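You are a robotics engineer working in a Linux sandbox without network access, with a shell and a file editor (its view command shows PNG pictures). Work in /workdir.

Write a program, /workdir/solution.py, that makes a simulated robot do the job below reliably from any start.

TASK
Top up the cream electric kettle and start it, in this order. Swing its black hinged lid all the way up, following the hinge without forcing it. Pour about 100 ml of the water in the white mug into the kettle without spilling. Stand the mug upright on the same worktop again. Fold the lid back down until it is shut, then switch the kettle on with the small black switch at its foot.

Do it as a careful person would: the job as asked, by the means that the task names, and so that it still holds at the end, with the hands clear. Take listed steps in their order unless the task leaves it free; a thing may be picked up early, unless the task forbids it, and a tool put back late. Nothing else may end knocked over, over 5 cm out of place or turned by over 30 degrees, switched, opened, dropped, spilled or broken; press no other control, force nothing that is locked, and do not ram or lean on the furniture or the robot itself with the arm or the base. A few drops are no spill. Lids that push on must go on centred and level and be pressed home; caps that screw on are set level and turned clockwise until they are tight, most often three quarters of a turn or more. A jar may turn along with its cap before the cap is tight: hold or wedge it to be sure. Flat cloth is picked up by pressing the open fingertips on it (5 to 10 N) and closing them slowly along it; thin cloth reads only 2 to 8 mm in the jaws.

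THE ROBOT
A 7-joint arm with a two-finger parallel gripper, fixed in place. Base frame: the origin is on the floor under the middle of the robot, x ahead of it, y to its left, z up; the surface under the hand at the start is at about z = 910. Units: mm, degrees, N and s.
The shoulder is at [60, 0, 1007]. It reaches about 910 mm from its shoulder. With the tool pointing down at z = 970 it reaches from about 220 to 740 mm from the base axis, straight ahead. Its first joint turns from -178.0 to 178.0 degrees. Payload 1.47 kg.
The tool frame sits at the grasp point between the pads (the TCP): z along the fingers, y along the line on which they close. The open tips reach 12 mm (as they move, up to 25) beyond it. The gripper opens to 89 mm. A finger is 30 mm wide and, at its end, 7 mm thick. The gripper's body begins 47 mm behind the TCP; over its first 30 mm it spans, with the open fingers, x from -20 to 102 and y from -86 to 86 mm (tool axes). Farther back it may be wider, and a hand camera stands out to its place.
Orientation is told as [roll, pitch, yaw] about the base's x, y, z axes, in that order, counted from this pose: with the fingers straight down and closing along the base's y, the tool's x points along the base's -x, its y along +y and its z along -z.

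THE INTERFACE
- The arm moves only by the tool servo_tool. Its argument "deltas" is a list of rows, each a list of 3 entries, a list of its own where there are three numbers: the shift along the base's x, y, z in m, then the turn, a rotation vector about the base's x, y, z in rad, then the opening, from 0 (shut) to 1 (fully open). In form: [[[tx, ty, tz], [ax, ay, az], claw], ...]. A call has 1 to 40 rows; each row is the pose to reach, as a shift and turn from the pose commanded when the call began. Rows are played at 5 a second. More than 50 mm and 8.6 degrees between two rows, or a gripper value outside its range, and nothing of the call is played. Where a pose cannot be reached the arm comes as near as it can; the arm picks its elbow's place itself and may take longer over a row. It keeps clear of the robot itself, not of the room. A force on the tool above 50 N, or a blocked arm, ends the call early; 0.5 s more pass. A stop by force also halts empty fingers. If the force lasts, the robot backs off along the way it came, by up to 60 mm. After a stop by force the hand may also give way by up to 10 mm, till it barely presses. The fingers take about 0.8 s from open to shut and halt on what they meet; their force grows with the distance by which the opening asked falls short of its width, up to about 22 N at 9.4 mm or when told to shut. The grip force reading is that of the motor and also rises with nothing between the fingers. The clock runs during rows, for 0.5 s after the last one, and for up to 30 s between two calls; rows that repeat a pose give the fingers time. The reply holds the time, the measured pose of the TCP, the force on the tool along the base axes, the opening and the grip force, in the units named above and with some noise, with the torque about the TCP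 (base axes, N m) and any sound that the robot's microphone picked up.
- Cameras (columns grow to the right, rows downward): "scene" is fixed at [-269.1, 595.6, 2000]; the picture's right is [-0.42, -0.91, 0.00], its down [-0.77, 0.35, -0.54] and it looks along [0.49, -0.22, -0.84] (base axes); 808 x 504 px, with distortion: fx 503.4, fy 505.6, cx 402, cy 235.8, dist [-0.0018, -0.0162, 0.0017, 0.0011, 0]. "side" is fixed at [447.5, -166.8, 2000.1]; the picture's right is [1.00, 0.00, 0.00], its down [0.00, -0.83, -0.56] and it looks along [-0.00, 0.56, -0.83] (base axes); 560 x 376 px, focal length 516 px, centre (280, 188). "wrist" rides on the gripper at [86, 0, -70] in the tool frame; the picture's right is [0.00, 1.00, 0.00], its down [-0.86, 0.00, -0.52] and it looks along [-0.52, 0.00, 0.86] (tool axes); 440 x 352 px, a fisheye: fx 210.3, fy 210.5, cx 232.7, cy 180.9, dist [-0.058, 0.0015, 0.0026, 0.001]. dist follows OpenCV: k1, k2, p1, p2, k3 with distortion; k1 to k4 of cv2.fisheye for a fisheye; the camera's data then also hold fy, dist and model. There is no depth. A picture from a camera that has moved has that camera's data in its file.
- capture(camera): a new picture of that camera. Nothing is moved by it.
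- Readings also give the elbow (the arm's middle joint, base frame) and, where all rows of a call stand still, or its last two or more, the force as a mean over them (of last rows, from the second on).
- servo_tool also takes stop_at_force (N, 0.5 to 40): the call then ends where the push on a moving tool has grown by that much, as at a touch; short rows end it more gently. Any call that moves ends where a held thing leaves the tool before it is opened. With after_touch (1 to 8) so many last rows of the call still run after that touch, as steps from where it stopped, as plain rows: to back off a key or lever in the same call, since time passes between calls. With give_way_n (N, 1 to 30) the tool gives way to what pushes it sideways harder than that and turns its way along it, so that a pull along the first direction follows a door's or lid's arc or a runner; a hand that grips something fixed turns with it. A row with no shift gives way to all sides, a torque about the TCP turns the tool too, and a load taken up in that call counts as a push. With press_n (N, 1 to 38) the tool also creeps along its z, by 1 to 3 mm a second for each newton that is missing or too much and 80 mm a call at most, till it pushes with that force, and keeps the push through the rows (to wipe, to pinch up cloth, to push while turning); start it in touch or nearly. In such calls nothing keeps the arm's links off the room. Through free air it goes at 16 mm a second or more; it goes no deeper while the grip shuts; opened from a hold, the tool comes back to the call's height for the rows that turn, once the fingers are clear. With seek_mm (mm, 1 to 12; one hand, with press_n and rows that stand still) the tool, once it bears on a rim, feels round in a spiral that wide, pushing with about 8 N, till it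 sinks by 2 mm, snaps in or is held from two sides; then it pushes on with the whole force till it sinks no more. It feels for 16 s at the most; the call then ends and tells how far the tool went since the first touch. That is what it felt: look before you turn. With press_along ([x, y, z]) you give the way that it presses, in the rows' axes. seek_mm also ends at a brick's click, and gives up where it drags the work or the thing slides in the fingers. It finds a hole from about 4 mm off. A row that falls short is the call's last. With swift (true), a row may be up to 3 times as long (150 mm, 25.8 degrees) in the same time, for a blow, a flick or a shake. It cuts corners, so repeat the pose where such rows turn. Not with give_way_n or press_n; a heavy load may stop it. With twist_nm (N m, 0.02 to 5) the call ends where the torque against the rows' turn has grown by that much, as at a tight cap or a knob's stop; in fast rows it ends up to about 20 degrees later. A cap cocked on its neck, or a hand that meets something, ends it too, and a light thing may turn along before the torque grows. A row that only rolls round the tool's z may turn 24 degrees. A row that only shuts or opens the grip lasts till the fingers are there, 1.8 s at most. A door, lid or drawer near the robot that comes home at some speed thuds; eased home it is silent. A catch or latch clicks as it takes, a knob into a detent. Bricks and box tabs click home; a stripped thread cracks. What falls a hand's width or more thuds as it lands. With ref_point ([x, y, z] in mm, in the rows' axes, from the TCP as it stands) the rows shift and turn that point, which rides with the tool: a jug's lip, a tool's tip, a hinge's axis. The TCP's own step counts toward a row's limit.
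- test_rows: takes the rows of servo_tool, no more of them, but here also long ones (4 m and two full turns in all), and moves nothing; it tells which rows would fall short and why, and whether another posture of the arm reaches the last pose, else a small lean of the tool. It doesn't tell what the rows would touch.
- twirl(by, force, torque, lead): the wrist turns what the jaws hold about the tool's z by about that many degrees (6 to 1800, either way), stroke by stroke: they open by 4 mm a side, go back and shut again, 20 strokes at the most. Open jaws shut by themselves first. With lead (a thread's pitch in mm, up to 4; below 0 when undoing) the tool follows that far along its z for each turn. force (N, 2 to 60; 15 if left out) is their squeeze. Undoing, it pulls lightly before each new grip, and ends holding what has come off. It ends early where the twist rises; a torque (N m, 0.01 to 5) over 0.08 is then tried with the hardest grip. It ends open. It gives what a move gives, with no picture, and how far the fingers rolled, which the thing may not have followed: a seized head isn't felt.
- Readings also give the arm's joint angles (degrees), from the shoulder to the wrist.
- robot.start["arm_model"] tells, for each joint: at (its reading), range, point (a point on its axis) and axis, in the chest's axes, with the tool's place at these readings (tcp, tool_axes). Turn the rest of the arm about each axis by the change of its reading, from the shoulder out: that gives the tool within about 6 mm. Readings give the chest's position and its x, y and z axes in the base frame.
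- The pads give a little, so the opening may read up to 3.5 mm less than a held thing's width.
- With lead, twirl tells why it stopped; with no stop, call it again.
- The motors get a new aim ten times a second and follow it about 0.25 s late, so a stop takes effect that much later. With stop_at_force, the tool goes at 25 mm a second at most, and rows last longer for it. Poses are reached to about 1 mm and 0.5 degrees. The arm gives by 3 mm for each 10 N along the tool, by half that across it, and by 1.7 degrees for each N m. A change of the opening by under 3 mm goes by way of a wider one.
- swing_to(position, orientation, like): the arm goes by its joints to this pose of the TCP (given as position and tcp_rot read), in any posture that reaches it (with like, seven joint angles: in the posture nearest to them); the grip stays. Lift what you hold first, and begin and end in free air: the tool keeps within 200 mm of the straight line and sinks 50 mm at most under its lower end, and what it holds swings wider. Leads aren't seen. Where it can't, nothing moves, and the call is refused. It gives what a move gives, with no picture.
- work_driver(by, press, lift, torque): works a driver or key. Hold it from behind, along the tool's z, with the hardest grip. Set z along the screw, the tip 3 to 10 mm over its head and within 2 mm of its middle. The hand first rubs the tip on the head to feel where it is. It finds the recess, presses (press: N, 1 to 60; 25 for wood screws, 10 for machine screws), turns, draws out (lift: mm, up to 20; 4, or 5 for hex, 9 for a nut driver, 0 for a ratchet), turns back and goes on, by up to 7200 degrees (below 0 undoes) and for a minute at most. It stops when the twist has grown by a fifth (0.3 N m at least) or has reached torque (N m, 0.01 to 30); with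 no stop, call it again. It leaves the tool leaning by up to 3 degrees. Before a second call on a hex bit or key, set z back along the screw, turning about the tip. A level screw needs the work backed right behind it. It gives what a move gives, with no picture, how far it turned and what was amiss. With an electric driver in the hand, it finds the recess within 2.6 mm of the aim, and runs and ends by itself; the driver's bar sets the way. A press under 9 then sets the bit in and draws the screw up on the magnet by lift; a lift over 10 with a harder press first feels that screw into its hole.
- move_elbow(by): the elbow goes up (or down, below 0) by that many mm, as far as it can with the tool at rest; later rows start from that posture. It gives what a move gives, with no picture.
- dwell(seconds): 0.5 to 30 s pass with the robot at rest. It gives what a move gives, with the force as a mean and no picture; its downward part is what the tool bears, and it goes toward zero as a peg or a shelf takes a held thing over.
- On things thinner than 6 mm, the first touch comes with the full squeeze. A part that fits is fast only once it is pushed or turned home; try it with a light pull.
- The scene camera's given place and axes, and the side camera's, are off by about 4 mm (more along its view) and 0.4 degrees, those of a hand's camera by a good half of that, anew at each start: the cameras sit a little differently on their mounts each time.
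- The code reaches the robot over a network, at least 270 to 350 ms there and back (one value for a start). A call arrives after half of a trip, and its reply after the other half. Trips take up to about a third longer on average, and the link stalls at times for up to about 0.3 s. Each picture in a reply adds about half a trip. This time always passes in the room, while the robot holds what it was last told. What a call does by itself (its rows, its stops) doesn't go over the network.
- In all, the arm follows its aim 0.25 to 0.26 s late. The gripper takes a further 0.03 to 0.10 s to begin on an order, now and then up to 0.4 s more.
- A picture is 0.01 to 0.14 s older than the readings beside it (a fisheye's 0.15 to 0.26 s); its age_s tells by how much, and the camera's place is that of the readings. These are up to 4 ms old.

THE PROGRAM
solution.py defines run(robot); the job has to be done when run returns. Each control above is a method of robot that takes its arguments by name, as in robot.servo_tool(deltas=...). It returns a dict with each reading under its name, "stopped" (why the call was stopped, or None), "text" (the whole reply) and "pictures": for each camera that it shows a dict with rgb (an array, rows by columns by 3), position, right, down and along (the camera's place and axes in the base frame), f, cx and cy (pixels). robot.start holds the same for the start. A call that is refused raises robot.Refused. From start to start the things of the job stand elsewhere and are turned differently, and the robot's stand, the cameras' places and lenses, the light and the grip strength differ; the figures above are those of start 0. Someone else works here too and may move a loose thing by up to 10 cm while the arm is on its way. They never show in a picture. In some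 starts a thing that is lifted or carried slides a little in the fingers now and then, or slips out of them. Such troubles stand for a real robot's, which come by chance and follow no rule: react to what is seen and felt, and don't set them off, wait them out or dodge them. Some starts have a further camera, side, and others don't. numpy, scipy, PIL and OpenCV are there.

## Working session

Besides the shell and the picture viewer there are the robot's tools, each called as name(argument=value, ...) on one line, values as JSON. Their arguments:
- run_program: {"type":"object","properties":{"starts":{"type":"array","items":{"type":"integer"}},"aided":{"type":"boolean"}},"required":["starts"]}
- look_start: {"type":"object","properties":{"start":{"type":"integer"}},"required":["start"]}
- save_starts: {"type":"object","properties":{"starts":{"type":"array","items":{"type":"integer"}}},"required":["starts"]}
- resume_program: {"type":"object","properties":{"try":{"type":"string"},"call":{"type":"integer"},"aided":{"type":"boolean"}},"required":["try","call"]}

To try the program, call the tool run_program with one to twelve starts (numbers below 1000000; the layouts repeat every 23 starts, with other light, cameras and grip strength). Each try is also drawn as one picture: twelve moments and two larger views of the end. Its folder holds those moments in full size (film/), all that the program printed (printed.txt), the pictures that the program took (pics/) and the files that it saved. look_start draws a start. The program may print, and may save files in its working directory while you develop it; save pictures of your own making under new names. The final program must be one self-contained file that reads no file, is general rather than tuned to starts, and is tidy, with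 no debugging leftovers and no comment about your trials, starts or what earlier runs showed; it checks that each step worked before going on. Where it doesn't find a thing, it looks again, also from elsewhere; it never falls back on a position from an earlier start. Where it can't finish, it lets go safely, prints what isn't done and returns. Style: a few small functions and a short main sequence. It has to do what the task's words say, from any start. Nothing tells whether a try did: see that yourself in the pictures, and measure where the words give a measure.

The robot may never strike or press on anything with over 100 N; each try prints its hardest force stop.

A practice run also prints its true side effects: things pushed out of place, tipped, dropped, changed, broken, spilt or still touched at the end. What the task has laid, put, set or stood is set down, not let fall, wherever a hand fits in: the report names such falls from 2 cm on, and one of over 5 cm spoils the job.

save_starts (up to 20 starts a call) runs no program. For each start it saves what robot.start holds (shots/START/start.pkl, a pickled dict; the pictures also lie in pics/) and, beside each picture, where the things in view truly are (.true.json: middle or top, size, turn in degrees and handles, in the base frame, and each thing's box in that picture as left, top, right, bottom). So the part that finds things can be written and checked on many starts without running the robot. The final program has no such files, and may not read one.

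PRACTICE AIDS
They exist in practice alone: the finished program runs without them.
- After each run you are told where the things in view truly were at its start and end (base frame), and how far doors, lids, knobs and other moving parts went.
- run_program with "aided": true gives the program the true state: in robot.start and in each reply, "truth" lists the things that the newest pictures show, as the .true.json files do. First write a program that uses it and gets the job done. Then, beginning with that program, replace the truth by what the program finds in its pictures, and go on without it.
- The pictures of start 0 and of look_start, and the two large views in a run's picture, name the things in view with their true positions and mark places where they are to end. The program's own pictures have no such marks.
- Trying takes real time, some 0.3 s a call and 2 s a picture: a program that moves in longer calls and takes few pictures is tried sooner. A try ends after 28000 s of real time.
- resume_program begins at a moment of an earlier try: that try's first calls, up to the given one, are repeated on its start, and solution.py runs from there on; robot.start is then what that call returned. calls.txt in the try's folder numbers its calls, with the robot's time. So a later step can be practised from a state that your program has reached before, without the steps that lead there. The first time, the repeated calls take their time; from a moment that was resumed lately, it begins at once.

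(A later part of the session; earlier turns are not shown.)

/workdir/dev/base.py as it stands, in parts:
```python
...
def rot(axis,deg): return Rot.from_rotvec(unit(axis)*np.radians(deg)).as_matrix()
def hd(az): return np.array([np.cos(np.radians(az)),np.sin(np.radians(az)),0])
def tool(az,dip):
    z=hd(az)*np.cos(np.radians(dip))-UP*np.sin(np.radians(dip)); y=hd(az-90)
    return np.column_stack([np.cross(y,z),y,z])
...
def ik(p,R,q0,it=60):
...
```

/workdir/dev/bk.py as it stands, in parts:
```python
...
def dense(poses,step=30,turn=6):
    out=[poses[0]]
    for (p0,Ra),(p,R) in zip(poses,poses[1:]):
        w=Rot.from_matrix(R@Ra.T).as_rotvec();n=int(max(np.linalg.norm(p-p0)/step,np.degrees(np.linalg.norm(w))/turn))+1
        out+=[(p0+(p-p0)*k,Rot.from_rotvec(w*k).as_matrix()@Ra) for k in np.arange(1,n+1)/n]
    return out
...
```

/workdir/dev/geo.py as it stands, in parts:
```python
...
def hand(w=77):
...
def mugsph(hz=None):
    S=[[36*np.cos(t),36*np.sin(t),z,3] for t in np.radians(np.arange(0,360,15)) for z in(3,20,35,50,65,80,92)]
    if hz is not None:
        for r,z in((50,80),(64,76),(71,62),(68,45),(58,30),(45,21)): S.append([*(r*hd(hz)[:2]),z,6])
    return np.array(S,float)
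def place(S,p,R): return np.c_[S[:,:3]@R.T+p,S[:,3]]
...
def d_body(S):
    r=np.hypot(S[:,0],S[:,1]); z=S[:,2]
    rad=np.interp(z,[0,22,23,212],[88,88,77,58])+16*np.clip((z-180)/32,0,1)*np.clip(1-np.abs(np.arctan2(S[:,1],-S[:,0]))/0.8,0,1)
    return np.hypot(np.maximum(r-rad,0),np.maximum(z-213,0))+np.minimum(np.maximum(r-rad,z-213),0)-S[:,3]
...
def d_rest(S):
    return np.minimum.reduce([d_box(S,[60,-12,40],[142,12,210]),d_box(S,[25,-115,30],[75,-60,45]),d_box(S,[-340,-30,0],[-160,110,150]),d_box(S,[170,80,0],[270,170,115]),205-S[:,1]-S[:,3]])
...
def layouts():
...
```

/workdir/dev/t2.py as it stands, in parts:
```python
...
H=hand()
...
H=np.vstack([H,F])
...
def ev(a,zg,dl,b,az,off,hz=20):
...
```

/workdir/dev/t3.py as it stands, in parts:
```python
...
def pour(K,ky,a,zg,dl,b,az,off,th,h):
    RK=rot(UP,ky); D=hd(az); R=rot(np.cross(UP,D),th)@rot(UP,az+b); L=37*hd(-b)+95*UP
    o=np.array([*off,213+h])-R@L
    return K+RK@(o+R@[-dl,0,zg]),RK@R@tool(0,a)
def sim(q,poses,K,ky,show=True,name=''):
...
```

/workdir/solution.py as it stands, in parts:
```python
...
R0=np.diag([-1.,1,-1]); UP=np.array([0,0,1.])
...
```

```bash
cd /workdir; cat > dev/t5.py <<'EOF'
from t2 import *
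import t2
FL=np.diag([-1.,-1,1])
H2=H.copy(); H2[:,:3]=H2[:,:3]@FL; t2.H=H2
if __name__=='__main__':
  for a,zg,dl in((30,62,4),(35,66,4),(40,70,4),(45,72,4),(55,74,2)):
    Hm=place(H2,np.array([-dl,0,zg]),tool(0,a)); M=mugsph(); body=Hm[H[:,2]<-30]
    print('a',a,'table',(Hm[:,2]-Hm[:,3]).min().round(),'mug',(np.linalg.norm(body[:,None,:3]-M[:,:3],axis=2)-body[:,3:]-3).min().round())
    for b in(45,55,65,75):
        for az in(-25,-35,-45,-55):
            r=ev(a,zg,dl,b,az,-15*hd(az)[:2]+[-5,0])
            if r[:,1].min()>10 and r[:,2].min()>10: print('   b',b,'D',az,'h',r[:,0],'lid',r[:,1].min().round(),'stream',r[:,2].min().round(),'dip',r[:,3].round(),'az',r[:,4].round())
EOF
python dev/t5.py
```

```text
a 30 table 8.0 mug 1.0
   b 45 D -25 h [64. 48. 36. 24.] lid 41.0 stream 26.0 dip [52. 52. 50. 46.] az [-32. -20.  -7.   4.]
   b 45 D -35 h [62. 46. 32. 24.] lid 44.0 stream 26.0 dip [52. 52. 50. 46.] az [-42. -30. -17.  -6.]
   b 45 D -45 h [56. 44. 32. 24.] lid 33.0 stream 26.0 dip [52. 52. 50. 46.] az [-52. -40. -27. -16.]
   b 45 D -55 h [56. 44. 32. 24.] lid 22.0 stream 26.0 dip [52. 52. 50. 46.] az [-62. -50. -37. -26.]
   b 55 D -25 h [64. 48. 36. 26.] lid 42.0 stream 19.0 dip [45. 44. 41. 37.] az [-25. -15.  -6.   2.]
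   b 55 D -35 h [62. 46. 32. 26.] lid 48.0 stream 19.0 dip [45. 44. 41. 37.] az [-35. -25. -16.  -8.]
   b 55 D -45 h [56. 44. 32. 26.] lid 36.0 stream 19.0 dip [45. 44. 41. 37.] az [-45. -35. -26. -18.]
   b 55 D -55 h [56. 42. 32. 26.] lid 23.0 stream 19.0 dip [45. 44. 41. 37.] az [-55. -45. -36. -28.]
   b 65 D -25 h [64. 46. 36. 28.] lid 42.0 stream 14.0 dip [38. 36. 33. 28.] az [-18. -11.  -4.   2.]
   b 65 D -35 h [62. 46. 36. 28.] lid 48.0 stream 14.0 dip [38. 36. 33. 28.] az [-28. -21. -14.  -8.]
   b 65 D -45 h [58. 44. 36. 28.] lid 35.0 stream 14.0 dip [38. 36. 33. 28.] az [-38. -31. -24. -18.]
   b 65 D -55 h [56. 44. 36. 28.] lid 22.0 stream 14.0 dip [38. 36. 33. 28.] az [-48. -41. -34. -28.]
   b 75 D -25 h [64. 48. 38. 36.] lid 42.0 stream 11.0 dip [31. 28. 24. 20.] az [-12.  -6.  -2.   2.]
   b 75 D -35 h [62. 46. 38. 36.] lid 49.0 stream 11.0 dip [31. 28. 24. 20.] az [-22. -16. -12.  -8.]
   b 75 D -45 h [56. 46. 38. 36.] lid 36.0 stream 11.0 dip [31. 28. 24. 20.] az [-32. -26. -22. -18.]
   b 75 D -55 h [56. 46. 38. 36.] lid 23.0 stream 11.0 dip [31. 28. 24. 20.] az [-42. -36. -32. -28.]
a 35 table 22.0 mug 1.0
   b 45 D -25 h [64. 48. 36. 24.] lid 30.0 stream 24.0 dip [55. 53. 50. 44.] az [-25. -12.   0.  11.]
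   b 45 D -35 h [62. 46. 32. 24.] lid 35.0 stream 24.0 dip [55. 53. 50. 44.] az [-35. -22. -10.   1.]
   b 45 D -45 h [56. 44. 32. 24.] lid 33.0 stream 24.0 dip [55. 53. 50. 44.] az [-45. -32. -20.  -9.]
   b 45 D -55 h [56. 44. 32. 24.] lid 22.0 stream 24.0 dip [55. 53. 50. 44.] az [-55. -42. -30. -19.]
   b 55 D -25 h [64. 48. 36. 24.] lid 30.0 stream 18.0 dip [48. 46. 42. 36.] az [-19.  -8.   1.   8.]
   b 55 D -35 h [62. 46. 32. 24.] lid 37.0 stream 18.0 dip [48. 46. 42. 36.] az [-29. -18.  -9.  -2.]
   b 55 D -45 h [56. 44. 32. 24.] lid 36.0 stream 18.0 dip [48. 46. 42. 36.] az [-39. -28. -19. -12.]
   b 55 D -55 h [56. 42. 32. 24.] lid 24.0 stream 18.0 dip [48. 46. 42. 36.] az [-49. -38. -29. -22.]
   b 65 D -25 h [64. 46. 36. 28.] lid 31.0 stream 12.0 dip [41. 38. 34. 28.] az [-13.  -5.   2.   7.]
   b 65 D -35 h [62. 46. 34. 28.] lid 39.0 stream 12.0 dip [41. 38. 34. 28.] az [-23. -15.  -8.  -3.]
   b 65 D -45 h [58. 44. 34. 28.] lid 35.0 stream 12.0 dip [41. 38. 34. 28.] az [-33. -25. -18. -13.]
   b 65 D -55 h [56. 44. 34. 28.] lid 22.0 stream 12.0 dip [41. 38. 34. 28.] az [-43. -35. -28. -23.]
a 40 table 36.0 mug 4.0
   b 45 D -25 h [64. 48. 36. 24.] lid 19.0 stream 23.0 dip [57. 54. 50. 43.] az [-17.  -3.   8.  17.]
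   b 45 D -35 h [62. 46. 32. 24.] lid 24.0 stream 23.0 dip [57. 54. 50. 43.] az [-27. -13.  -2.   7.]
   b 45 D -45 h [56. 44. 32. 24.] lid 29.0 stream 23.0 dip [57. 54. 50. 43.] az [-37. -23. -12.  -3.]
   b 45 D -55 h [56. 44. 32. 24.] lid 22.0 stream 23.0 dip [57. 54. 50. 43.] az [-47. -33. -22. -13.]
   b 55 D -25 h [64. 48. 36. 24.] lid 19.0 stream 16.0 dip [50. 47. 42. 36.] az [-12.  -1.   7.  15.]
   b 55 D -35 h [62. 46. 32. 24.] lid 25.0 stream 16.0 dip [50. 47. 42. 36.] az [-22. -11.  -3.   5.]
   b 55 D -45 h [56. 44. 32. 24.] lid 32.0 stream 16.0 dip [50. 47. 42. 36.] az [-32. -21. -13.  -5.]
   b 55 D -55 h [56. 42. 32. 24.] lid 24.0 stream 16.0 dip [50. 47. 42. 36.] az [-42. -31. -23. -15.]
   b 65 D -25 h [64. 46. 36. 26.] lid 19.0 stream 10.0 dip [43. 39. 34. 28.] az [-7.  1.  8. 13.]
   b 65 D -35 h [62. 46. 32. 26.] lid 27.0 stream 10.0 dip [43. 39. 34. 28.] az [-17.  -9.  -2.   3.]
   b 65 D -45 h [58. 44. 32. 26.] lid 35.0 stream 10.0 dip [43. 39. 34. 28.] az [-27. -19. -12.  -7.]
   b 65 D -55 h [56. 44. 32. 26.] lid 22.0 stream 10.0 dip [43. 39. 34. 28.] az [-37. -29. -22. -17.]
a 45 table 48.0 mug 6.0
   b 45 D -35 h [62. 46. 32. 24.] lid 14.0 stream 22.0 dip [59. 55. 49. 41.] az [-19.  -5.   6.  13.]
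   b 45 D -45 h [56. 44. 32. 24.] lid 19.0 stream 22.0 dip [59. 55. 49. 41.] az [-29. -15.  -4.   3.]
   b 45 D -55 h [56. 44. 32. 24.] lid 22.0 stream 22.0 dip [59. 55. 49. 41.] az [-39. -25. -14.  -7.]
   b 55 D -35 h [62. 46. 32. 24.] lid 16.0 stream 15.0 dip [52. 48. 42. 34.] az [-15.  -4.   4.  10.]
   b 55 D -45 h [56. 44. 32. 24.] lid 22.0 stream 15.0 dip [52. 48. 42. 34.] az [-25. -14.  -6.   0.]
   b 55 D -55 h [56. 42. 32. 24.] lid 24.0 stream 15.0 dip [52. 48. 42. 34.] az [-35. -24. -16. -10.]
a 55 table 55.0 mug 8.0
   b 55 D -55 h [56. 42. 32. 26.] lid 11.0 stream 14.0 dip [54. 48. 40. 31.] az [-19.  -9.  -3.   2.]
```

```bash
cd /workdir; cat > dev/t6.py <<'EOF'
from t3 import *
FL=np.diag([-1.,-1,1])
Ls=layouts()
for a,zg,dl,b,az,gaz in((38,68,4,60,-35,-40),(38,68,4,60,-42,-40),(38,68,4,60,-35,-25)):
  off=-12*hd(az)[:2]+[-5,-8]; print('==',a,b,az,gaz)
  for i in(2,6,8,16):
    K,ky,_,_=Ls[i]; M=K+rot(UP,ky)@[-50,-200,0]; rad=np.degrees(np.arctan2(M[1],M[0]-60)); print(i,np.linalg.norm(M-[60,0,910]).round(),round(rad))
    q,e=ik(M+200*UP,tool(rad,90),[rad,0,0,100,0,80,0])
    ga=ky+90+gaz; R=tool(ga,a)@FL; g=M+zg*UP-dl*hd(ga)
    P=[pour(K,ky,a,zg,dl,b,az,off,t,h) for t,h in((45,64),(60,42),(76,30))]; P=[(p,r@FL) for p,r in P]
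    down=[(M+200*UP,tool(rad+100,90)),(g-80*R[:,2]+50*UP,R),(g-80*R[:,2],R),(g,R)]
    q,_=sim(q,down,K,ky,name='down')
    up=[(g+230*UP,R)]
    q2,_=sim(q,up+P+up+[(g,R)],K,ky,name='B')
EOF
python dev/t6.py
```

```text
== 38 60 -35 -40
2 539.0 47
    down [ 40.  14.   9.  76.  -2.  90. -99.] lim 76 step 2.9 err 0.0 sv 65 clear 272
    down [ 47. -16.  19. 130. -54.  51. -88.] lim 51 step 3.1 err 0.0 sv 68 clear 243
    down [ 46. -13.  20. 134. -60.  47. -80.] lim 47 step 2.2 err 0.0 sv 85 clear 204
    down [ 41.  -2.  17. 130. -73.  41. -72.] lim 47 step 2.2 err 0.0 sv 73 clear 152
    B [  44.  -12.   16.  108.  -46.   58. -108.] lim 51 step 2.9 err 0.0 sv 74 clear 163
    B [ 46.  37.  14.  46. -34.  60. -81.] lim 49 step 6.4 err 0.0 sv 34 clear 215
    B [ 37.  27.  17.  69. -28.  39. -73.] lim 49 step 5.7 err 0.0 sv 42 clear 191
    B [ 29.  22.  21.  83. -19.  19. -71.] lim 72 step 3.4 err 0.0 sv 55 clear 173
    B [  32.  -13.   26.  108.  -43.   56. -110.] lim 65 step 1.6 err 0.0 sv 55 clear 182
    B [ 28.  -2.  30. 130. -73.  40. -72.] lim 51 step 3.0 err 0.0 sv 73 clear 152
6 438.0 48
    down [ 53.  -7.  -5. 101.  -1.  86. -99.] lim 76 step 2.9 err 0.0 sv 90 clear 273
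    down [ 58. -35.  16. 145. -47.  56. -90.] lim 36 step 2.3 err 0.0 sv 91 clear 241
    down [ 56. -33.  17. 150. -52.  51. -82.] lim 31 step 2.0 err 0.0 sv 96 clear 201
    down [ 47. -21.  14. 149. -67.  40. -73.] lim 31 step 2.9 err 0.0 sv 74 clear 151
    B [  54.  -30.   10.  123.  -44.   62. -108.] lim 32 step 3.3 err 0.0 sv 76 clear 161
    B [ 48.   9.   5.  86. -29.  48. -77.] lim 58 step 2.6 err 0.0 sv 73 clear 215
    B [ 44.   4.   4.  99. -20.  29. -74.] lim 82 step 3.7 err 0.0 sv 59 clear 191
    B [ 42.   1.   4. 110.  -1.  11. -82.] lim 71 step 4.7 err 0.0 sv 32 clear 171
    B [  45.  -31.   16.  124.  -39.   59. -112.] lim 57 step 2.7 err 0.0 sv 35 clear 181
    B [ 35. -23.  25. 149. -63.  36. -76.] lim 32 step 3.5 err 0.0 sv 69 clear 148
8 551.0 58
    down [ 50.  17.  10.  72.  -3.  91. -98.] lim 75 step 2.9 err 0.0 sv 61 clear 264
    down [ 62.  -5.  19. 118. -55.  65. -79.] lim 63 step 3.0 err 0.0 sv 64 clear 252
    down [ 62.  -3.  19. 122. -59.  62. -73.] lim 59 step 1.8 err 0.0 sv 92 clear 211
    down [ 58.   5.  15. 122. -68.  53. -69.] lim 58 step 1.5 err 0.0 sv 90 clear 156
    B [ 59.  -3.  16.  98. -50.  71. -99.] lim 59 step 2.4 err 0.0 sv 81 clear 167
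    B [ 60.  51.  10.  21. -36.  73. -79.] lim 24 step 13.6 err 2.6 sv 2 clear 189
    B [ 68.  89.  15.  -3. -34.  91. -90.] lim 0 step 16.7 err 350.4 sv 27 clear 28
    B [  77.  118.   11.   -3.  -40.  144. -122.] lim 0 step 30.5 err 844.4 sv 37 clear -199
    B [  59.  118.  -25.   -3.  -79.  140. -175.] lim 0 step 3.3 err 587.9 sv 35 clear -230
    B [  65.  118.  -16.   -3.  -63.  143. -167.] lim 0 step 1.0 err 481.8 sv 35 clear -230
16 453.0 60
    down [  63.   -4.   -3.   98.   -0.   86. -100.] lim 75 step 2.9 err 0.0 sv 87 clear 263
    down [ 70. -21.  19. 132. -49.  70. -77.] lim 49 step 2.4 err 0.0 sv 88 clear 254
    down [ 70. -18.  20. 137. -52.  65. -71.] lim 44 step 1.8 err 0.0 sv 96 clear 213
    down [ 64. -11.  15. 139. -62.  55. -66.] lim 42 step 1.9 err 0.0 sv 96 clear 159
    B [ 67. -20.  14. 113. -47.  75. -97.] lim 42 step 2.5 err 0.0 sv 92 clear 170
    B [ 58.  15.   6.  78. -35.  56. -66.] lim 68 step 2.5 err 0.0 sv 68 clear 214
    B [ 55.   7.   5.  93. -31.  36. -58.] lim 81 step 4.0 err 0.0 sv 68 clear 191
    B [ 52.   3.   3. 106. -28.  15. -51.] lim 75 step 3.4 err 0.0 sv 38 clear 172
    B [ 61. -20.  18. 113. -45.  74. -98.] lim 68 step 2.3 err 0.0 sv 41 clear 181
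    B [ 59. -12.  21. 139. -61.  54. -66.] lim 42 step 2.5 err 0.0 sv 91 clear 158
== 38 60 -42 -40
2 539.0 47
    down [ 40.  14.   9.  76.  -2.  90. -99.] lim 76 step 2.9 err 0.0 sv 65 clear 272
    down [ 47. -16.  19. 130. -54.  51. -88.] lim 51 step 3.1 err 0.0 sv 68 clear 243
    down [ 46. -13.  20. 134. -60.  47. -80.] lim 47 step 2.2 err 0.0 sv 85 clear 204
    down [ 41.  -2.  17. 130. -73.  41. -72.] lim 47 step 2.2 err 0.0 sv 73 clear 152
    B [  44.  -12.   16.  108.  -46.   58. -108.] lim 51 step 2.9 err 0.0 sv 74 clear 163
    B [ 50.  48.  13.  27. -38.  71. -78.] lim 30 step 14.6 err 0.4 sv 8 clear 203
    B [ 39.  30.  17.  63. -36.  44. -63.] lim 30 step 14.2 err 0.0 sv 28 clear 191
    B [ 32.  23.  18.  80. -32.  22. -54.] lim 66 step 3.8 err 0.0 sv 57 clear 172
    B [  33.  -13.   25.  108.  -43.   56. -110.] lim 65 step 2.3 err 0.0 sv 58 clear 181
    B [ 29.  -2.  29. 130. -73.  41. -72.] lim 51 step 3.0 err 0.0 sv 73 clear 152
6 438.0 48
    down [ 53.  -7.  -5. 101.  -1.  86. -99.] lim 76 step 2.9 err 0.0 sv 90 clear 273
    down [ 58. -35.  16. 145. -47.  56. -90.] lim 36 step 2.3 err 0.0 sv 91 clear 241
    down [ 56. -33.  17. 150. -52.  51. -82.] lim 31 step 2.0 err 0.0 sv 96 clear 201
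    down [ 47. -21.  14. 149. -67.  40. -73.] lim 31 step 2.9 err 0.0 sv 74 clear 151
    B [  54.  -30.   10.  123.  -44.   62. -108.] lim 32 step 3.3 err 0.0 sv 76 clear 161
    B [ 48.  13.   7.  81. -35.  54. -68.] lim 58 step 2.9 err 0.0 sv 70 clear 215
    B [ 44.   6.   6.  95. -30.  34. -61.] lim 84 step 4.0 err 0.0 sv 66 clear 191
    B [ 41.   2.   5. 107. -23.  14. -57.] lim 74 step 3.4 err 0.0 sv 36 clear 172
    B [  49.  -30.   14.  124.  -41.   60. -110.] lim 57 step 2.5 err 0.0 sv 38 clear 181
    B [ 40. -22.  21. 149. -65.  38. -74.] lim 32 step 3.4 err 0.0 sv 71 clear 149
8 551.0 58
    down [ 50.  17.  10.  72.  -3.  91. -98.] lim 75 step 2.9 err 0.0 sv 61 clear 264
    down [ 62.  -5.  19. 118. -55.  65. -79.] lim 63 step 3.0 err 0.0 sv 64 clear 252
    down [ 62.  -3.  19. 122. -59.  62. -73.] lim 59 step 1.8 err 0.0 sv 92 clear 211
    down [ 58.   5.  15. 122. -68.  53. -69.] lim 58 step 1.5 err 0.0 sv 90 clear 156
    B [ 59.  -3.  16.  98. -50.  71. -99.] lim 59 step 2.4 err 0.0 sv 81 clear 167
    B [ 62.  49.   0.  26. -32.  73. -72.] lim 25 step 14.9 err 17.2 sv 1 clear 196
    B [ 57.  34.   3.  55. -32.  50. -58.] lim 29 step 11.2 err 0.1 sv 22 clear 192
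    B [ 54.  25.   1.  75. -32.  26. -45.] lim 58 step 4.4 err 0.0 sv 52 clear 173
    B [ 64.  -3.  11.  98. -51.  71. -99.] lim 76 step 2.3 err 0.0 sv 60 clear 182
    B [ 62.   5.  10. 122. -68.  53. -69.] lim 59 step 2.4 err 0.0 sv 85 clear 156
16 453.0 60
    down [  63.   -4.   -3.   98.   -0.   86. -100.] lim 75 step 2.9 err 0.0 sv 87 clear 263
    down [ 70. -21.  19. 132. -49.  70. -77.] lim 49 step 2.4 err 0.0 sv 88 clear 254
    down [ 70. -18.  20. 137. -52.  65. -71.] lim 44 step 1.8 err 0.0 sv 96 clear 213
    down [ 64. -11.  15. 139. -62.  55. -66.] lim 42 step 1.9 err 0.0 sv 96 clear 159
    B [ 67. -20.  14. 113. -47.  75. -97.] lim 42 step 2.5 err 0.0 sv 92 clear 170
    B [ 59.  19.   7.  71. -39.  63. -60.] lim 68 step 3.1 err 0.0 sv 62 clear 214
    B [ 55.  10.   6.  89. -38.  42. -48.] lim 74 step 4.2 err 0.0 sv 66 clear 191
    B [ 52.   4.   4. 102. -41.  22. -35.] lim 79 step 3.5 err 0.0 sv 47 clear 172
    B [ 63. -20.  17. 113. -46.  74. -97.] lim 68 step 3.2 err 0.0 sv 50 clear 181
    B [ 60. -12.  19. 139. -62.  54. -66.] lim 42 step 2.5 err 0.0 sv 92 clear 159
== 38 60 -35 -25
2 539.0 47
    down [ 40.  14.   9.  76.  -2.  90. -99.] lim 76 step 2.9 err 0.0 sv 65 clear 272
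    down [  41.  -25.   15.  141.  -50.   29. -105.] lim 40 step 3.2 err 0.0 sv 64 clear 237
    down [ 36. -22.  19. 144. -61.  24. -93.] lim 37 step 3.3 err 0.0 sv 53 clear 201
    down [ 28.  -6.  22. 135. -83.  22. -77.] lim 37 step 3.8 err 0.0 sv 45 clear 149
    B [  39.  -18.   13.  117.  -35.   40. -127.] lim 46 step 4.7 err 0.0 sv 45 clear 159
    B [ 45.  37.  15.  46. -35.  61. -81.] lim 48 step 7.1 err 0.0 sv 34 clear 215
    B [ 36.  27.  18.  69. -28.  39. -73.] lim 49 step 5.7 err 0.0 sv 42 clear 191
    B [ 28.  23.  22.  83. -20.  19. -70.] lim 72 step 3.4 err 0.0 sv 55 clear 173
    B [  25.  -20.   25.  117.  -28.   38. -132.] lim 43 step 2.2 err 0.0 sv 55 clear 181
    B [  1.  -8.  48. 135. -80.  18. -78.] lim 43 step 6.1 err 0.0 sv 39 clear 148
6 438.0 48
    down [ 53.  -7.  -5. 101.  -1.  86. -99.] lim 76 step 2.9 err 0.0 sv 90 clear 273
    down [  57.  -47.    8.  155.  -46.   41. -108.] lim 26 step 2.2 err 0.0 sv 90 clear 235
    down [  53.  -45.   10.  161.  -52.   33. -100.] lim 20 step 2.2 err 0.0 sv 74 clear 196
    down [ 36. -27.  15. 155. -75.  19. -81.] lim 20 step 4.9 err 0.0 sv 42 clear 145
    B [  55.  -37.    3.  131.  -38.   48. -125.] lim 26 step 5.6 err 0.0 sv 45 clear 153
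    B [ 47.   9.   6.  86. -29.  48. -77.] lim 50 step 3.0 err 0.0 sv 74 clear 215
    B [ 44.   4.   5.  99. -20.  30. -74.] lim 82 step 3.7 err 0.0 sv 59 clear 191
    B [ 41.   1.   5. 110.  -1.  11. -82.] lim 71 step 4.7 err 0.0 sv 32 clear 171
    B [  46.  -37.    9.  131.  -32.   45. -129.] lim 46 step 1.9 err 0.0 sv 34 clear 180
    B [ 19. -31.  30. 156. -64.  11. -89.] lim 25 step 5.5 err 0.0 sv 35 clear 138
8 551.0 58
    down [ 50.  17.  10.  72.  -3.  91. -98.] lim 75 step 2.9 err 0.0 sv 61 clear 264
    down [ 55. -17.  18. 131. -54.  44. -92.] lim 50 step 3.2 err 0.0 sv 64 clear 248
    down [ 53. -14.  20. 135. -62.  41. -83.] lim 46 step 2.5 err 0.0 sv 75 clear 210
    down [ 49.  -1.  18. 130. -76.  36. -74.] lim 46 step 2.4 err 0.0 sv 66 clear 152
    B [  52.  -12.   16.  109.  -44.   52. -113.] lim 51 step 3.1 err 0.0 sv 66 clear 163
    B [ 60.  51.  10.  21. -37.  73. -79.] lim 24 step 15.6 err 2.6 sv 2 clear 189
    B [ 69.  89.  16.  -3. -35.  90. -90.] lim 0 step 16.6 err 350.7 sv 27 clear 29
    B [  78.  118.   12.   -3.  -40.  143. -122.] lim 0 step 28.1 err 845.4 sv 37 clear -196
    B [  37.  118.  -31.   -3.  -86.  126. -175.] lim 0 step 5.5 err 692.8 sv 34 clear -249
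    B [-175.  118.  -86.   -3. -125.  -95.   88.] lim 0 step 39.5 err 1442.3 sv 12 clear -191
16 453.0 60
    down [  63.   -4.   -3.   98.   -0.   86. -100.] lim 75 step 2.9 err 0.0 sv 87 clear 263
    down [ 68. -34.  15. 144. -48.  52. -92.] lim 37 step 2.4 err 0.0 sv 88 clear 248
    down [ 66. -32.  17. 149. -53.  47. -84.] lim 32 step 2.1 err 0.0 sv 90 clear 209
    down [ 57. -19.  15. 147. -69.  37. -74.] lim 31 step 3.0 err 0.0 sv 69 clear 152
    B [  65.  -28.   10.  123.  -43.   59. -111.] lim 34 step 3.5 err 0.0 sv 71 clear 163
    B [ 57.  15.   7.  78. -36.  56. -66.] lim 58 step 3.1 err 0.0 sv 68 clear 214
    B [ 53.   8.   6.  93. -32.  36. -58.] lim 81 step 4.1 err 0.0 sv 68 clear 191
    B [ 50.   3.   5. 106. -29.  16. -51.] lim 75 step 3.4 err 0.0 sv 38 clear 172
    B [  60.  -29.   13.  123.  -41.   57. -112.] lim 58 step 2.8 err 0.0 sv 40 clear 180
    B [ 51. -20.  21. 148. -68.  35. -75.] lim 33 step 3.6 err 0.0 sv 66 clear 151
```

```bash
cd /workdir; cat > dev/t7.py <<'EOF'
from t3 import *
Ls=layouts(); H=hand(24)
for azL,dL in((15,15),(20,20),(25,20),(15,28),(25,28),(5,32)):
  print('==',azL,dL)
  for i in(2,6,8,16):
    K,ky,_,_=Ls[i]; RK=rot(UP,ky); u=hd(ky+90); rad=np.degrees(np.arctan2(K[1],K[0]-60))
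    hub=(K-230*u+350*UP,tool(ky+90,45))
    q,e=ik(*hub,[rad,0,0,100,0,40,0])
    R=tool(ky+90+azL,dL); knob=K+RK@[-13.5,0,238]; piv=K+RK@[61.5,0,215]; g=knob-R@[-8,0,12]
    arc=[(piv+rot(u,t)@(g-piv),rot(u,t)@R) for t in np.linspace(0,82,8)]
    out=(arc[-1][0]-100*arc[-1][1][:,2],arc[-1][1])
    S=[place(H,(p-K)@RK,RK.T@r) for p,r in arc]
    q1,o=sim(q,[(g-80*R[:,2]+20*UP,R)]+arc+[out],K,ky,False)
    q2,o2=sim(q1,[(K-250*u+250*UP,tool(ky+90,70))],K,ky,False)
    print(i,q1.round(),'lim %.0f step %.1f sv %.0f'%(o[:,0].min(),o[:,1].max(),o[:,3].min()),'body',min(min(d_body(s[H[:,2]<-30]).min(),d_rest(s).min()) for s in S).round(),q2.round(),'step %.1f'%o2[:,1].max())
EOF
python dev/t7.py
```

```text
== 15 15
2 [ 50.   7. -30. 115. 132.  61. -58.] lim 38 step 14.2 sv 33 body 28.0 [ 47. -13.  -6. 105.  -0.  67.  -3.] step 4.7
6 [124. -93. -63. 138.  34. -23. -33.] lim 23 step 10.6 sv 51 body 28.0 [ 58. -33. -13. 121.  -7.  71.   2.] step 4.7
8 [ 74.   0. -42. 121. 142.  52. -69.] lim 27 step 29.7 sv 14 body 28.0 [ 59. -12.  -4. 104.  -5.  68.  11.] step 6.8
16 [130. -72. -75. 147.  -7. -40.  15.] lim 26 step 12.5 sv 34 body 28.0 [ 81. -32. -16. 119. -16.  73.  23.] step 3.6
== 20 20
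2 [ 36.  12. -21. 112. 129.  72. -59.] lim 41 step 10.2 sv 47 body 31.0 [ 40. -13.   1. 105.   2.  67.  -5.] step 4.3
6 [123. -93. -63. 130.  62.  -9. -64.] lim 21 step 9.8 sv 35 body 31.0 [ 55. -32. -10. 121.  -6.  71.   1.] step 6.2
8 [ 52.   6. -24. 119. 137.  64. -67.] lim 33 step 15.8 sv 31 body 31.0 [ 46. -12.   8. 104.  -1.  68.   9.] step 5.5
16 [134. -97. -68. 144.  15. -29. -24.] lim 19 step 11.6 sv 46 body 31.0 [ 63. -30.  -4. 120.  -7.  71.  16.] step 4.2
== 25 20
2 [ 34.  16. -19. 111. 132.  79. -63.] lim 38 step 9.0 sv 54 body 25.0 [ 39. -13.   2. 105.   2.  67.  -5.] step 4.3
6 [122. -94. -67. 127.  75.  -1. -81.] lim 16 step 8.1 sv 19 body 25.0 [ 53. -32.  -9. 121.  -5.  71.   0.] step 5.5
8 [ 51.  10. -24. 119. 140.  72. -71.] lim 30 step 12.8 sv 39 body 25.0 [ 46. -12.   8. 104.  -1.  68.   9.] step 5.5
16 [ 136. -108.  -67.  143.   19.  -27.  -40.] lim 8 step 9.9 sv 55 body 25.0 [ 58. -30.  -0. 120.  -5.  71.  14.] step 4.7
== 15 28
2 [ 20.  14.  -6. 103. 114.  71. -48.] lim 58 step 6.5 sv 48 body 35.0 [ 28. -13.  11. 105.   5.  68.  -7.] step 3.6
6 [ 68.  -2. -61. 122. 108.  76. -50.] lim 54 step 6.3 sv 35 body 35.0 [ 43. -31.  -2. 121.   0.  71.  -4.] step 4.1
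8 [ 21.   7.   5. 112. 120.  61. -55.] lim 53 step 8.4 sv 36 body 35.0 [ 20. -14.  29. 104.   5.  68.   4.] step 4.1
16 [ 83. -20. -56. 130. 111.  52. -60.] lim 50 step 8.4 sv 20 body 35.0 [ 45. -31.   9. 120.   2.  71.   8.] step 4.6
== 25 28
2 [ 21.  21.  -9. 102. 121.  82. -58.] lim 50 step 6.5 sv 64 body 25.0 [ 31. -13.   8. 105.   4.  68.  -6.] step 4.0
6 [ 62.  11. -60. 122. 121.  95. -57.] lim 45 step 6.8 sv 53 body 25.0 [ 41. -31.  -1. 121.   1.  71.  -5.] step 4.4
8 [ 31.  13.  -8. 112. 127.  75. -65.] lim 44 step 8.3 sv 52 body 25.0 [ 33. -12.  19. 104.   2.  68.   7.] step 4.6
16 [ 97. -14. -75. 131. 117.  69. -72.] lim 39 step 8.4 sv 29 body 25.0 [ 44. -31.  10. 120.   2.  71.   8.] step 4.7
== 5 32
2 [  2.  14.  14.  96.  97.  63. -32.] lim 70 step 3.9 sv 42 body 40.0 [ 10. -14.  26. 105.  10.  68. -10.] step 2.9
6 [ 41.  -2. -34. 115.  97.  72. -34.] lim 56 step 6.3 sv 29 body 40.0 [ 34. -32.   4. 121.   5.  71.  -8.] step 3.4
8 [-19.   8.  48. 106. 102.  50. -38.] lim 71 step 4.4 sv 40 body 40.0 [-23. -29.  58. 103.  29.  74. -13.] step 2.7
16 [ 44. -13. -22. 125. 101.  56. -38.] lim 56 step 9.1 sv 26 body 40.0 [ 32. -33.  18. 120.   9.  71.   2.] step 3.7
```

```bash
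cd /workdir; cat > dev/t8.py <<'EOF'
from t3 import *
from t2 import H as H0, stream
FL=np.diag([-1.,-1,1])
Ls=layouts()
a,zg,dl,b,az,gaz=36,70,6,68,-36,-40
Hm=place(H0,np.array([-dl,0,zg]),tool(0,a)@FL); S=np.vstack([Hm,mugsph(20)])
Rt=tool(0,a)@FL; St=np.c_[(S[:,:3]-[-dl,0,zg])@Rt,S[:,3]]
tab=[(30,(-35,-70),95),(48,(-16,-8),62),(56,(-16,2),48),(65,(-16,4),38),(76,(-16,4),33),(88,(-16,4),38)]
for i in(2,6,8,16):
    K,ky,_,_=Ls[i]; RK=rot(UP,ky); M=K+RK@[-50,-200,0]; rad=np.degrees(np.arctan2(M[1],M[0]-60)); print(i)
    q,e=ik(M+200*UP,tool(rad,90),[rad,0,0,100,0,80,0])
    ga=ky+90+gaz; R=tool(ga,a)@FL; g=M+zg*UP-dl*hd(ga)
    P=[pour(K,ky,a,zg,dl,b,az,off,t,h) for t,off,h in tab]; P=[(p,r@FL) for p,r in P]
    q,_=sim(q,[(M+200*UP,tool(rad+100,90)),(g-80*R[:,2]+50*UP,R),(g-80*R[:,2],R),(g,R)],K,ky,False)
    up=[(g+200*UP,R)]
    sim(q,up+P,K,ky)
seq=[(g,R)]+up+P
for A,B in zip(seq,seq[1:]):
    W=[place(St,(p-K)@RK,RK.T@r) for p,r in dense([A,B],5,1)]
    print('body %.0f lid %.0f rest %.0f'%tuple(min(f(w).min() for w in W) for f in(d_body,d_lid,d_rest)))
EOF
python dev/t8.py
```

```text
2
     [  44.  -13.   16.  114.  -50.   54. -103.] lim 50 step 2.8 err 0.0 sv 75 clear 161
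     [ 46.  21.  17.  68. -47.  63. -82.] lim 67 step 5.0 err 0.0 sv 59 clear 282
     [ 39.  27.  17.  67. -41.  44. -75.] lim 70 step 3.1 err 0.0 sv 59 clear 209
     [ 37.  26.  17.  72. -39.  35. -70.] lim 70 step 3.2 err 0.0 sv 63 clear 188
     [ 34.  24.  17.  79. -37.  24. -64.] lim 75 step 2.8 err 0.0 sv 57 clear 174
     [ 31.  22.  17.  85. -35.  11. -58.] lim 82 step 3.2 err 0.0 sv 41 clear 164
     [ 30.  21.  15.  90. -33.  -2. -51.] lim 88 step 2.5 err 0.0 sv 27 clear 158
6
     [  54.  -31.   11.  129.  -47.   59. -103.] lim 32 step 3.3 err 0.0 sv 77 clear 159
     [ 49.  -1.  12.  95. -42.  57. -79.] lim 52 step 3.2 err 0.0 sv 80 clear 282
     [ 44.   4.   7.  97. -36.  36. -72.] lim 84 step 3.6 err 0.0 sv 67 clear 209
     [ 43.   4.   6. 101. -34.  26. -68.] lim 80 step 3.2 err 0.0 sv 54 clear 188
     [ 41.   2.   5. 106. -31.  15. -64.] lim 75 step 2.7 err 0.0 sv 38 clear 174
     [ 40.   1.   4. 112. -27.   3. -61.] lim 69 step 3.1 err 0.0 sv 20 clear 164
     [ 36.   1.   9. 117.  -8.  -9. -71.] lim 64 step 6.4 err 1.8 sv 1 clear 159
8
     [ 59.  -4.  16. 104. -54.  68. -94.] lim 59 step 2.2 err 0.0 sv 85 clear 165
     [ 61.  30.  14.  53. -50.  73. -78.] lim 56 step 6.5 err 0.0 sv 43 clear 282
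     [ 52.  32.  15.  57. -45.  53. -68.] lim 56 step 3.5 err 0.0 sv 45 clear 208
     [ 49.  30.  15.  64. -45.  43. -61.] lim 60 step 3.4 err 0.0 sv 54 clear 188
     [ 46.  27.  14.  73. -46.  31. -52.] lim 67 step 2.9 err 0.0 sv 62 clear 175
     [ 45.  24.  11.  80. -48.  18. -41.] lim 76 step 3.4 err 0.0 sv 47 clear 164
     [ 47.  22.   3.  84. -56.   5. -23.] lim 83 step 4.5 err 0.0 sv 29 clear 157
16
     [ 67. -20.  14. 119. -50.  72. -92.] lim 42 step 2.5 err 0.0 sv 95 clear 168
     [ 62.   7.  12.  85. -47.  68. -70.] lim 62 step 3.4 err 0.0 sv 73 clear 282
     [ 56.   8.   8.  90. -43.  45. -61.] lim 88 step 3.9 err 0.0 sv 74 clear 207
     [ 54.   7.   7.  94. -44.  35. -54.] lim 87 step 3.3 err 0.0 sv 66 clear 187
     [ 53.   5.   5. 100. -46.  25. -46.] lim 81 step 2.7 err 0.0 sv 51 clear 173
     [ 51.   3.   2. 105. -54.  13. -31.] lim 76 step 4.6 err 0.0 sv 34 clear 163
     [ 51.   3.  -2. 105. -76.   2.  -1.] lim 75 step 8.3 err 0.0 sv 20 clear 158
body 57 lid 100 rest 50
body 15 lid 66 rest 104
body 2 lid 49 rest 94
body 9 lid 49 rest 86
body 12 lid 48 rest 81
body 12 lid 39 rest 78
body 18 lid 30 rest 78
```

```bash
cd /workdir; cat > dev/m1.py <<'EOF'
import numpy as np
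from scipy.spatial.transform import Rotation as Rot
np.set_printoptions(precision=2,suppress=True,linewidth=160)
UP=np.array([0,0,1.]); DOWN_POSE=np.diag([-1.,1,-1]); ROLLED=np.diag([-1.,-1,1]); TOP=910.
def unit(v): return np.asarray(v,float)/np.linalg.norm(v)
def rot(axis,deg): return Rot.from_rotvec(unit(axis)*np.radians(deg)).as_matrix()
def hd(az): return np.array([np.cos(np.radians(az)),np.sin(np.radians(az)),0])
def azimuth(v): return np.degrees(np.arctan2(v[1],v[0]))
def wrap(a): return (a+180)%360-180
def tool(az,dip):
    z=hd(az)*np.cos(np.radians(dip))-UP*np.sin(np.radians(dip)); y=hd(az-90)
    return np.column_stack([np.cross(y,z),y,z])
class Arm:
    def __init__(s,robot):
        s.r=robot; s.take(robot.start,'start'); s.claw=1.0
    def take(s,o,tag):
        s.o=o; s.p=np.array(o['position']); s.R=Rot.from_euler('xyz',o['tcp_rot'],degrees=True).as_matrix()@DOWN_POSE; s.q=o['joint angles']
        print(tag,'t',o['time'],o['position'],o['tcp_rot'],'q',np.round(s.q).astype(int),'F',o['wrist_force'],o.get('mean force'),'T',o['wrist_torque'],'w',o['gripper_width'],o['grasp_force'],o['stopped'] or '')
        known=('time','position','tcp_rot','wrist_','mean force','gripper_w','grasp_f','joint angles','elbow','chest','joints allow')
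        for l in o['text'].split('\n'):
            if not l.startswith(known): print('    |',l)
        return o
    def path(s,poses,claw=None,step=30,turn=6,settle=3,tag='path',**kw):
        if claw is not None: s.claw=claw
        dense=[]; p0,R0=s.p,s.R
        for p,R in poses:
            w=Rot.from_matrix(R@R0.T).as_rotvec(); n=int(max(np.linalg.norm(p-p0)/step,np.degrees(np.linalg.norm(w))/turn))+1
            dense+=[(p0+(p-p0)*k/n,Rot.from_rotvec(w*k/n).as_matrix()@R0) for k in range(1,n+1)]; p0,R0=p,R
        n=40-settle
        for i in range(0,len(dense),n):
            part=dense[i:i+n]; part+=part[-1:]*settle
            rows=[[((p-s.p)/1000).tolist(),Rot.from_matrix(R@s.R.T).as_rotvec().tolist(),s.claw] for p,R in part]
            o=s.take(s.r.servo_tool(deltas=rows,**kw),tag)
            if o['stopped']: break
        return o
    def go(s,p,R=None,**kw): return s.path([(np.asarray(p,float),s.R if R is None else R)],**kw)
    def grip(s,claw): return s.go(s.p,claw=claw,tag='grip')
    def dwell(s,t): return np.array(s.take(s.r.dwell(seconds=t),'dwell')['mean force'])
    def snap(s,*cams):
        for c in cams or ('wrist',): o=s.r.capture(camera=c)
        return o
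def truth(o): return {t['name']:t for t in o.get('truth',[])}
def ready(arm,K,ky):
    j=arm.q[6]; p,R=arm.p,arm.R
    arm.path([(p,rot(R[:,2],-j*k/4)@R) for k in(1,2,3,4)],turn=20,tag='roll')
    arm.take(arm.r.move_elbow(by=300),'elbow')
    arm.go(K-260*hd(ky+90)+370*UP,tool(ky+90,50),tag='hub')
    arm.take(arm.r.move_elbow(by=300),'elbow')
def lid_pose(K,ky,ang):
    RK=rot(UP,ky); R=tool(ky+100,32); g=K+RK@[-13.5,0,238]-R@[-9.5,0,13.5]; piv=K+RK@[61.5,0,215]; T=rot(hd(ky+90),ang)
    return piv+T@(g-piv),T@R
def swing_lid(arm,K,ky,a0,a1):
    g,R=lid_pose(K,ky,a0); back=-80*R[:,2]
    arm.go(g+back,R,claw=0.5,tag='pre'); arm.snap()
    arm.go(g-10*R[:,2],R,step=15); arm.go(g,R,step=3); arm.grip(0.3); arm.grip(0.2); arm.snap()
    A=np.linspace(a0,a1,5)
    for b0,b1 in zip(A,A[1:]):
        arm.path([lid_pose(K,ky,t) for t in np.linspace(b0,b1,9)[1:]],tag=f'arc{b1}',settle=5)
    print(truth(arm.snap('scene')).get('kettle lid'))
    arm.grip(0.5); arm.go(arm.p-90*arm.R[:,2],step=15); arm.snap()
def mug_truth(arm):
    m=truth(arm.snap())['white mug']; M=np.array(m['centre'])-18*hd(m['yaw']); M[2]=TOP; print('mug',m)
    return M,m['yaw']
def look_mug(arm,M):
    rad=azimuth(M-[60,0,0]); arm.go(M+190*UP-40*hd(rad),tool(rad,75),claw=1,tag='look')
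    return mug_truth(arm)
def lower(arm,d):
    arm.go(arm.p-d*UP,step=1.2,stop_at_force=4,tag='lower')
def stage(arm,K,ky,M,h):
    S=K+rot(UP,ky)@[-50,-200,0]; hs=ky+70; rad=azimuth(M-[60,0,0])
    d=wrap(h-rad); off=-np.clip(d,-35,35); R=tool(rad+d+off,90)
    arm.path([(M+170*UP,tool(rad+(d+off)*k,90)) for k in(.5,1)],turn=8,tag='over')
    arm.go(M+115*UP,R); arm.go(M+73*UP,R,step=8); arm.grip(0); arm.go(M+91*UP,R,step=4); arm.dwell(3)
    c0=rad+d+off; c1=rad+wrap(hs+off-rad)
    arm.path([(M+(S-M)*k+91*UP,tool(c0+(c1-c0)*k,90)) for k in(.25,.5,.75,1)],step=10,turn=5,tag='carry')
    lower(arm,24); arm.dwell(1); arm.grip(1); arm.go(arm.p+100*UP,step=15)
    return S
A,ZG,DL,B,DAZ=36,70,6,65,-40
def pour_pose(K,ky,th):
    t=[30,48,56,65,76,88]
    lip=[np.interp(th,t,v) for v in([-35,-14,-12,-11,-11,-11],[-70,-6,3,6,6,6],[320,281,263,253,248,251])]
    R=rot(np.cross(UP,hd(DAZ)),th)@rot(UP,DAZ+B); o=lip-R@(37*hd(-B)+95*UP); RK=rot(UP,ky)
    return K+RK@(o+R@[-DL,0,ZG]),RK@R@tool(0,A)@ROLLED
def take_mug(arm,ky,M):
    ga=ky+50; R=tool(ga,A)@ROLLED; g=M+ZG*UP-DL*hd(ga)
    arm.path([(M+200*UP-20*hd(ga),tool(ga+150,90)),(g-80*R[:,2]+50*UP,R),(g-80*R[:,2],R)],claw=1,turn=8,tag='side'); arm.snap()
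    arm.go(g,R,step=8); arm.snap(); arm.grip(0); arm.go(g+15*UP,R,step=4); arm.dwell(5); arm.snap()
    return g,R
def press(arm,K,ky):
    d=hd(ky-60); R=tool(ky+120,48); tip=K+115*d+42*UP; g=tip-R@[-15,0,23]
    arm.go(g-120*R[:,2]+40*UP,R,claw=0,tag='sw'); arm.snap(); arm.go(g+15*UP,R,step=15); arm.snap()
    for i in range(14):
        arm.go(g+(4-1.5*i)*UP,R,settle=5,tag='press')
        if arm.o['mean force'][2]>9: break
    arm.go(arm.p+30*UP,step=8); arm.go(g-120*R[:,2]+40*UP,R); print(truth(arm.snap()))
def run(robot):
    arm=Arm(robot); T=truth(robot.start); k=T['kettle']; ky=k['yaw']; K=np.array(k['centre'])-31.5*hd(ky); K[2]=TOP
    ready(arm,K,ky); M,h=mug_truth(arm)
    swing_lid(arm,K,ky,0,83)
    arm.go(K-260*hd(ky+90)+300*UP,tool(ky+90,60),claw=1,tag='hub'); arm.take(arm.r.move_elbow(by=300),'elbow')
    M,h=look_mug(arm,M); S=stage(arm,K,ky,M,h); M,h=look_mug(arm,S)
    g,R=take_mug(arm,ky,M)
    arm.path([(g+200*UP,R),pour_pose(K,ky,30),pour_pose(K,ky,48)],step=12,turn=2,tag='carry'); w0=arm.dwell(15)[2]; arm.snap('wrist','scene','side')
    for th in(54,57,60,63,66,69,72,75):
        arm.go(*pour_pose(K,ky,th),turn=0.6,tag=f'pour{th}'); o=arm.snap('side'); arm.dwell(1); w=arm.dwell(10)[2]; print('POURED',th,(w-w0)*102)
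        if (w-w0)*102>92: break
    arm.path([pour_pose(K,ky,48),pour_pose(K,ky,30),(g+200*UP,R),(g+20*UP,R)],step=15,turn=3,tag='back'); print('POURED',(arm.dwell(15)[2]-w0)*102)
    lower(arm,26); arm.dwell(1); arm.grip(1); arm.go(arm.p-80*R[:,2],step=10)
    ga=ky+50
    arm.path([(g-80*R[:,2]+50*UP,R),(M+220*UP-20*hd(ga),tool(ga+150,90)),(M+250*UP-20*hd(ga),tool(ga+40,90)),(K-260*hd(ky+90)+370*UP,tool(ky+90,50))],turn=8,tag='hub')
    arm.take(arm.r.move_elbow(by=300),'elbow'); arm.snap()
    swing_lid(arm,K,ky,82,-1)
    press(arm,K,ky)
    arm.go(K-260*hd(ky+90)+370*UP,tool(ky+90,50),tag='hub')
EOF
cp dev/m1.py solution.py
```

```text
(no output)
```

run_program(starts=[0], aided=true)

```text
start 0: the program ran to its end; ended at 390 s after 130 calls; force stops 0; side effects: spilled 26 ml or g; something was spilt; picture: runs/008_start0/film.png
truly, at the start (base frame, mm): kettle lid middle [534.0, 499.0, 1125.0], turned to -0.0 degrees (shut 0.0, open 82.0); white mug middle [354.0, 286.0, 957.0], turned 65.0 degrees; kettle middle [554.0, 479.0, 1024.0], turned -45.0 degrees; right wash counter worktop top [396.0, 506.0, 910.0], turned -45.0 degrees; kettle switch middle [503.0, 393.0, 948.0], turned to 0.0 degrees (shut 0.0, open 14.0)
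truly, at the end (base frame, mm): kettle lid middle [534.0, 499.0, 1125.0], turned to -0.0 degrees (shut 0.0, open 82.0); white mug middle [372.0, 402.0, 957.0], turned 26.0 degrees; kettle middle [553.0, 479.0, 1024.0], turned -45.0 degrees; right wash counter worktop top [396.0, 506.0, 910.0], turned -45.0 degrees; kettle switch middle [502.0, 395.0, 939.0], turned to 14.0 degrees (shut 0.0, open 14.0); teaspoon middle [445.0, 191.0, 917.0], turned 45.0 degrees; kettle base middle [531.0, 501.0, 921.0], turned -45.0 degrees; striped dish cloth middle [172.0, 495.0, 911.0]
truly, parts that move: kettle lid turns from 0 (shut) to 82 (open) degrees: -0 at the start, -0 to 81.9 on the way, -0 at the end; kettle switch turns from 0 (shut) to 14 (open) degrees: 0 at the start, 0 to 14 on the way, 14 at the end; top wash counter drawer slides from 0 (shut) to 475 (open) mm: 0 at the start, 0 to 0 on the way, 0 at the end; second wash counter drawer slides from 0 (shut) to 475 (open) mm: 0 at the start, 0 to 0 on the way, 0 at the end
10.0, 1148.0]], 'moves': 'turns', 'axis': [0.71, 0.71, 0.0], 'pivot': [574.0, 458.0, 1125.0], 'now': -0.0, 'shut_open': [0.0, 82.0]}, 'white mug': {'name': 'white mug', 'centre': [372.0, 402.0, 957.0], 'size': [116.0, 78.0, 95.0], 'yaw': 26.0, 'tilt': 0, 'foot_top_z': [910.0, 1005.0], 'handles': [[420.0, 425.0, 965.0]]}, 'kettle': {'name': 'kettle', 'centre': [553.0, 479.0, 1024.0], 'size': [219.0, 156.0, 196.0], 'yaw': -45.0, 'tilt': 0, 'foot_top_z': [926.0, 1122.0], 'handles': [[619.0, 413.0, 1039.0]]}, 'right wash counter worktop': {'name': 'right wash counter worktop', 'top': [396.0, 506.0, 910.0], 'size': [747.0, 596.0], 'yaw': -45.0}, 'kettle switch': {'name': 'kettle switch', 'centre': [502.0, 395.0, 939.0], 'handles': [[500.0, 389.0, 941.0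]], 'moves': 'turns', 'axis': [0.96, -0.26, 0.0], 'pivot': [512.0, 431.0, 948.0], 'now': 14.0, 'shut_open': [0.0, 14.0]}, 'teaspoon': {'name': 'teaspoon', 'centre': [445.0, 191.0, 917.0], 'size': [140.0, 29.0, 14.0], 'yaw': 45.0, 'tilt': 0, 'foot_top_z': [910.0, 924.0], 'handles': [[432.0, 177.0, 917.0]]}, 'kettle base': {'name': 'kettle base', 'centre': [531.0, 501.0, 921.0], 'size': [179.0, 179.0, 23.0], 'yaw': -45.0, 'tilt': 0, 'foot_top_z': [910.0, 933.0]}, 'lid': {'name': 'lid', 'centre': [771.0, 432.0, 1017.0], 'size': [82.0, 82.0, 18.0], 'yaw': -45.0, 'tilt': 0, 'foot_top_z': [1008.0, 1026.0]}, 'tea tin': {'name': 'tea tin', 'centre': [771.0, 432.0, 966.0], 'size': [74.0, 74.0, 113.0], 'yaw': -45.0, 'tilt': 0, 'foot_top_z': [910.0, 1023.0]}, 'top wash counter drawer': {'name': 'top wash counter drawer', 'centre': [391.0, 422.0, 787.0], 'handles': [[218.0, 249.0, 805.0]], 'moves': 'slides', 'axis': [-0.71, -0.71, 0.0], 'now': 0.0, 'shut_open': [0.0, 475.0]}, 'striped dish cloth': {'name': 'striped dish cloth', 'centre': [172.0, 495.0, 911.0], 'corners': [[338.0, 491.0, 911.0], [172.0, 663.0, 911.0], [-3.0, 497.0, 913.0], [163.0, 325.0, 911.0]], 'top_z': 913.0}, 'teapot lid': {'name': 'teapot lid', 'centre': [370.0, 719.0, 1039.0], 'size': [86.0, 86.0, 40.0], 'yaw': -45.0, 'tilt': 0, 'foot_top_z': [1019.0, 1059.0], 'handles': [[370.0, 719.0, 1055.0]]}, 'kettle base cord': {'name': 'kettle base cord', 'centre': [538.0, 716.0, 949.0], 'corners': [[549.0, 767.0, 973.0], [548.0, 767.0, 959.0], [531.0, 596.0, 916.0], [531.0, 596.0, 916.0]], 'top_z': 1060.0}}
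hub t 389.6 [348.2, 317.6, 1280.5] [0.2, 40.0, -134.8] q [ 52 -32  -2 112  -5  60   6] F [0.0, -0.5, 0.1] [-0.27, -0.16, 0.36] T [0.0, 0.0, 0.03] w 0.0 18.1
```

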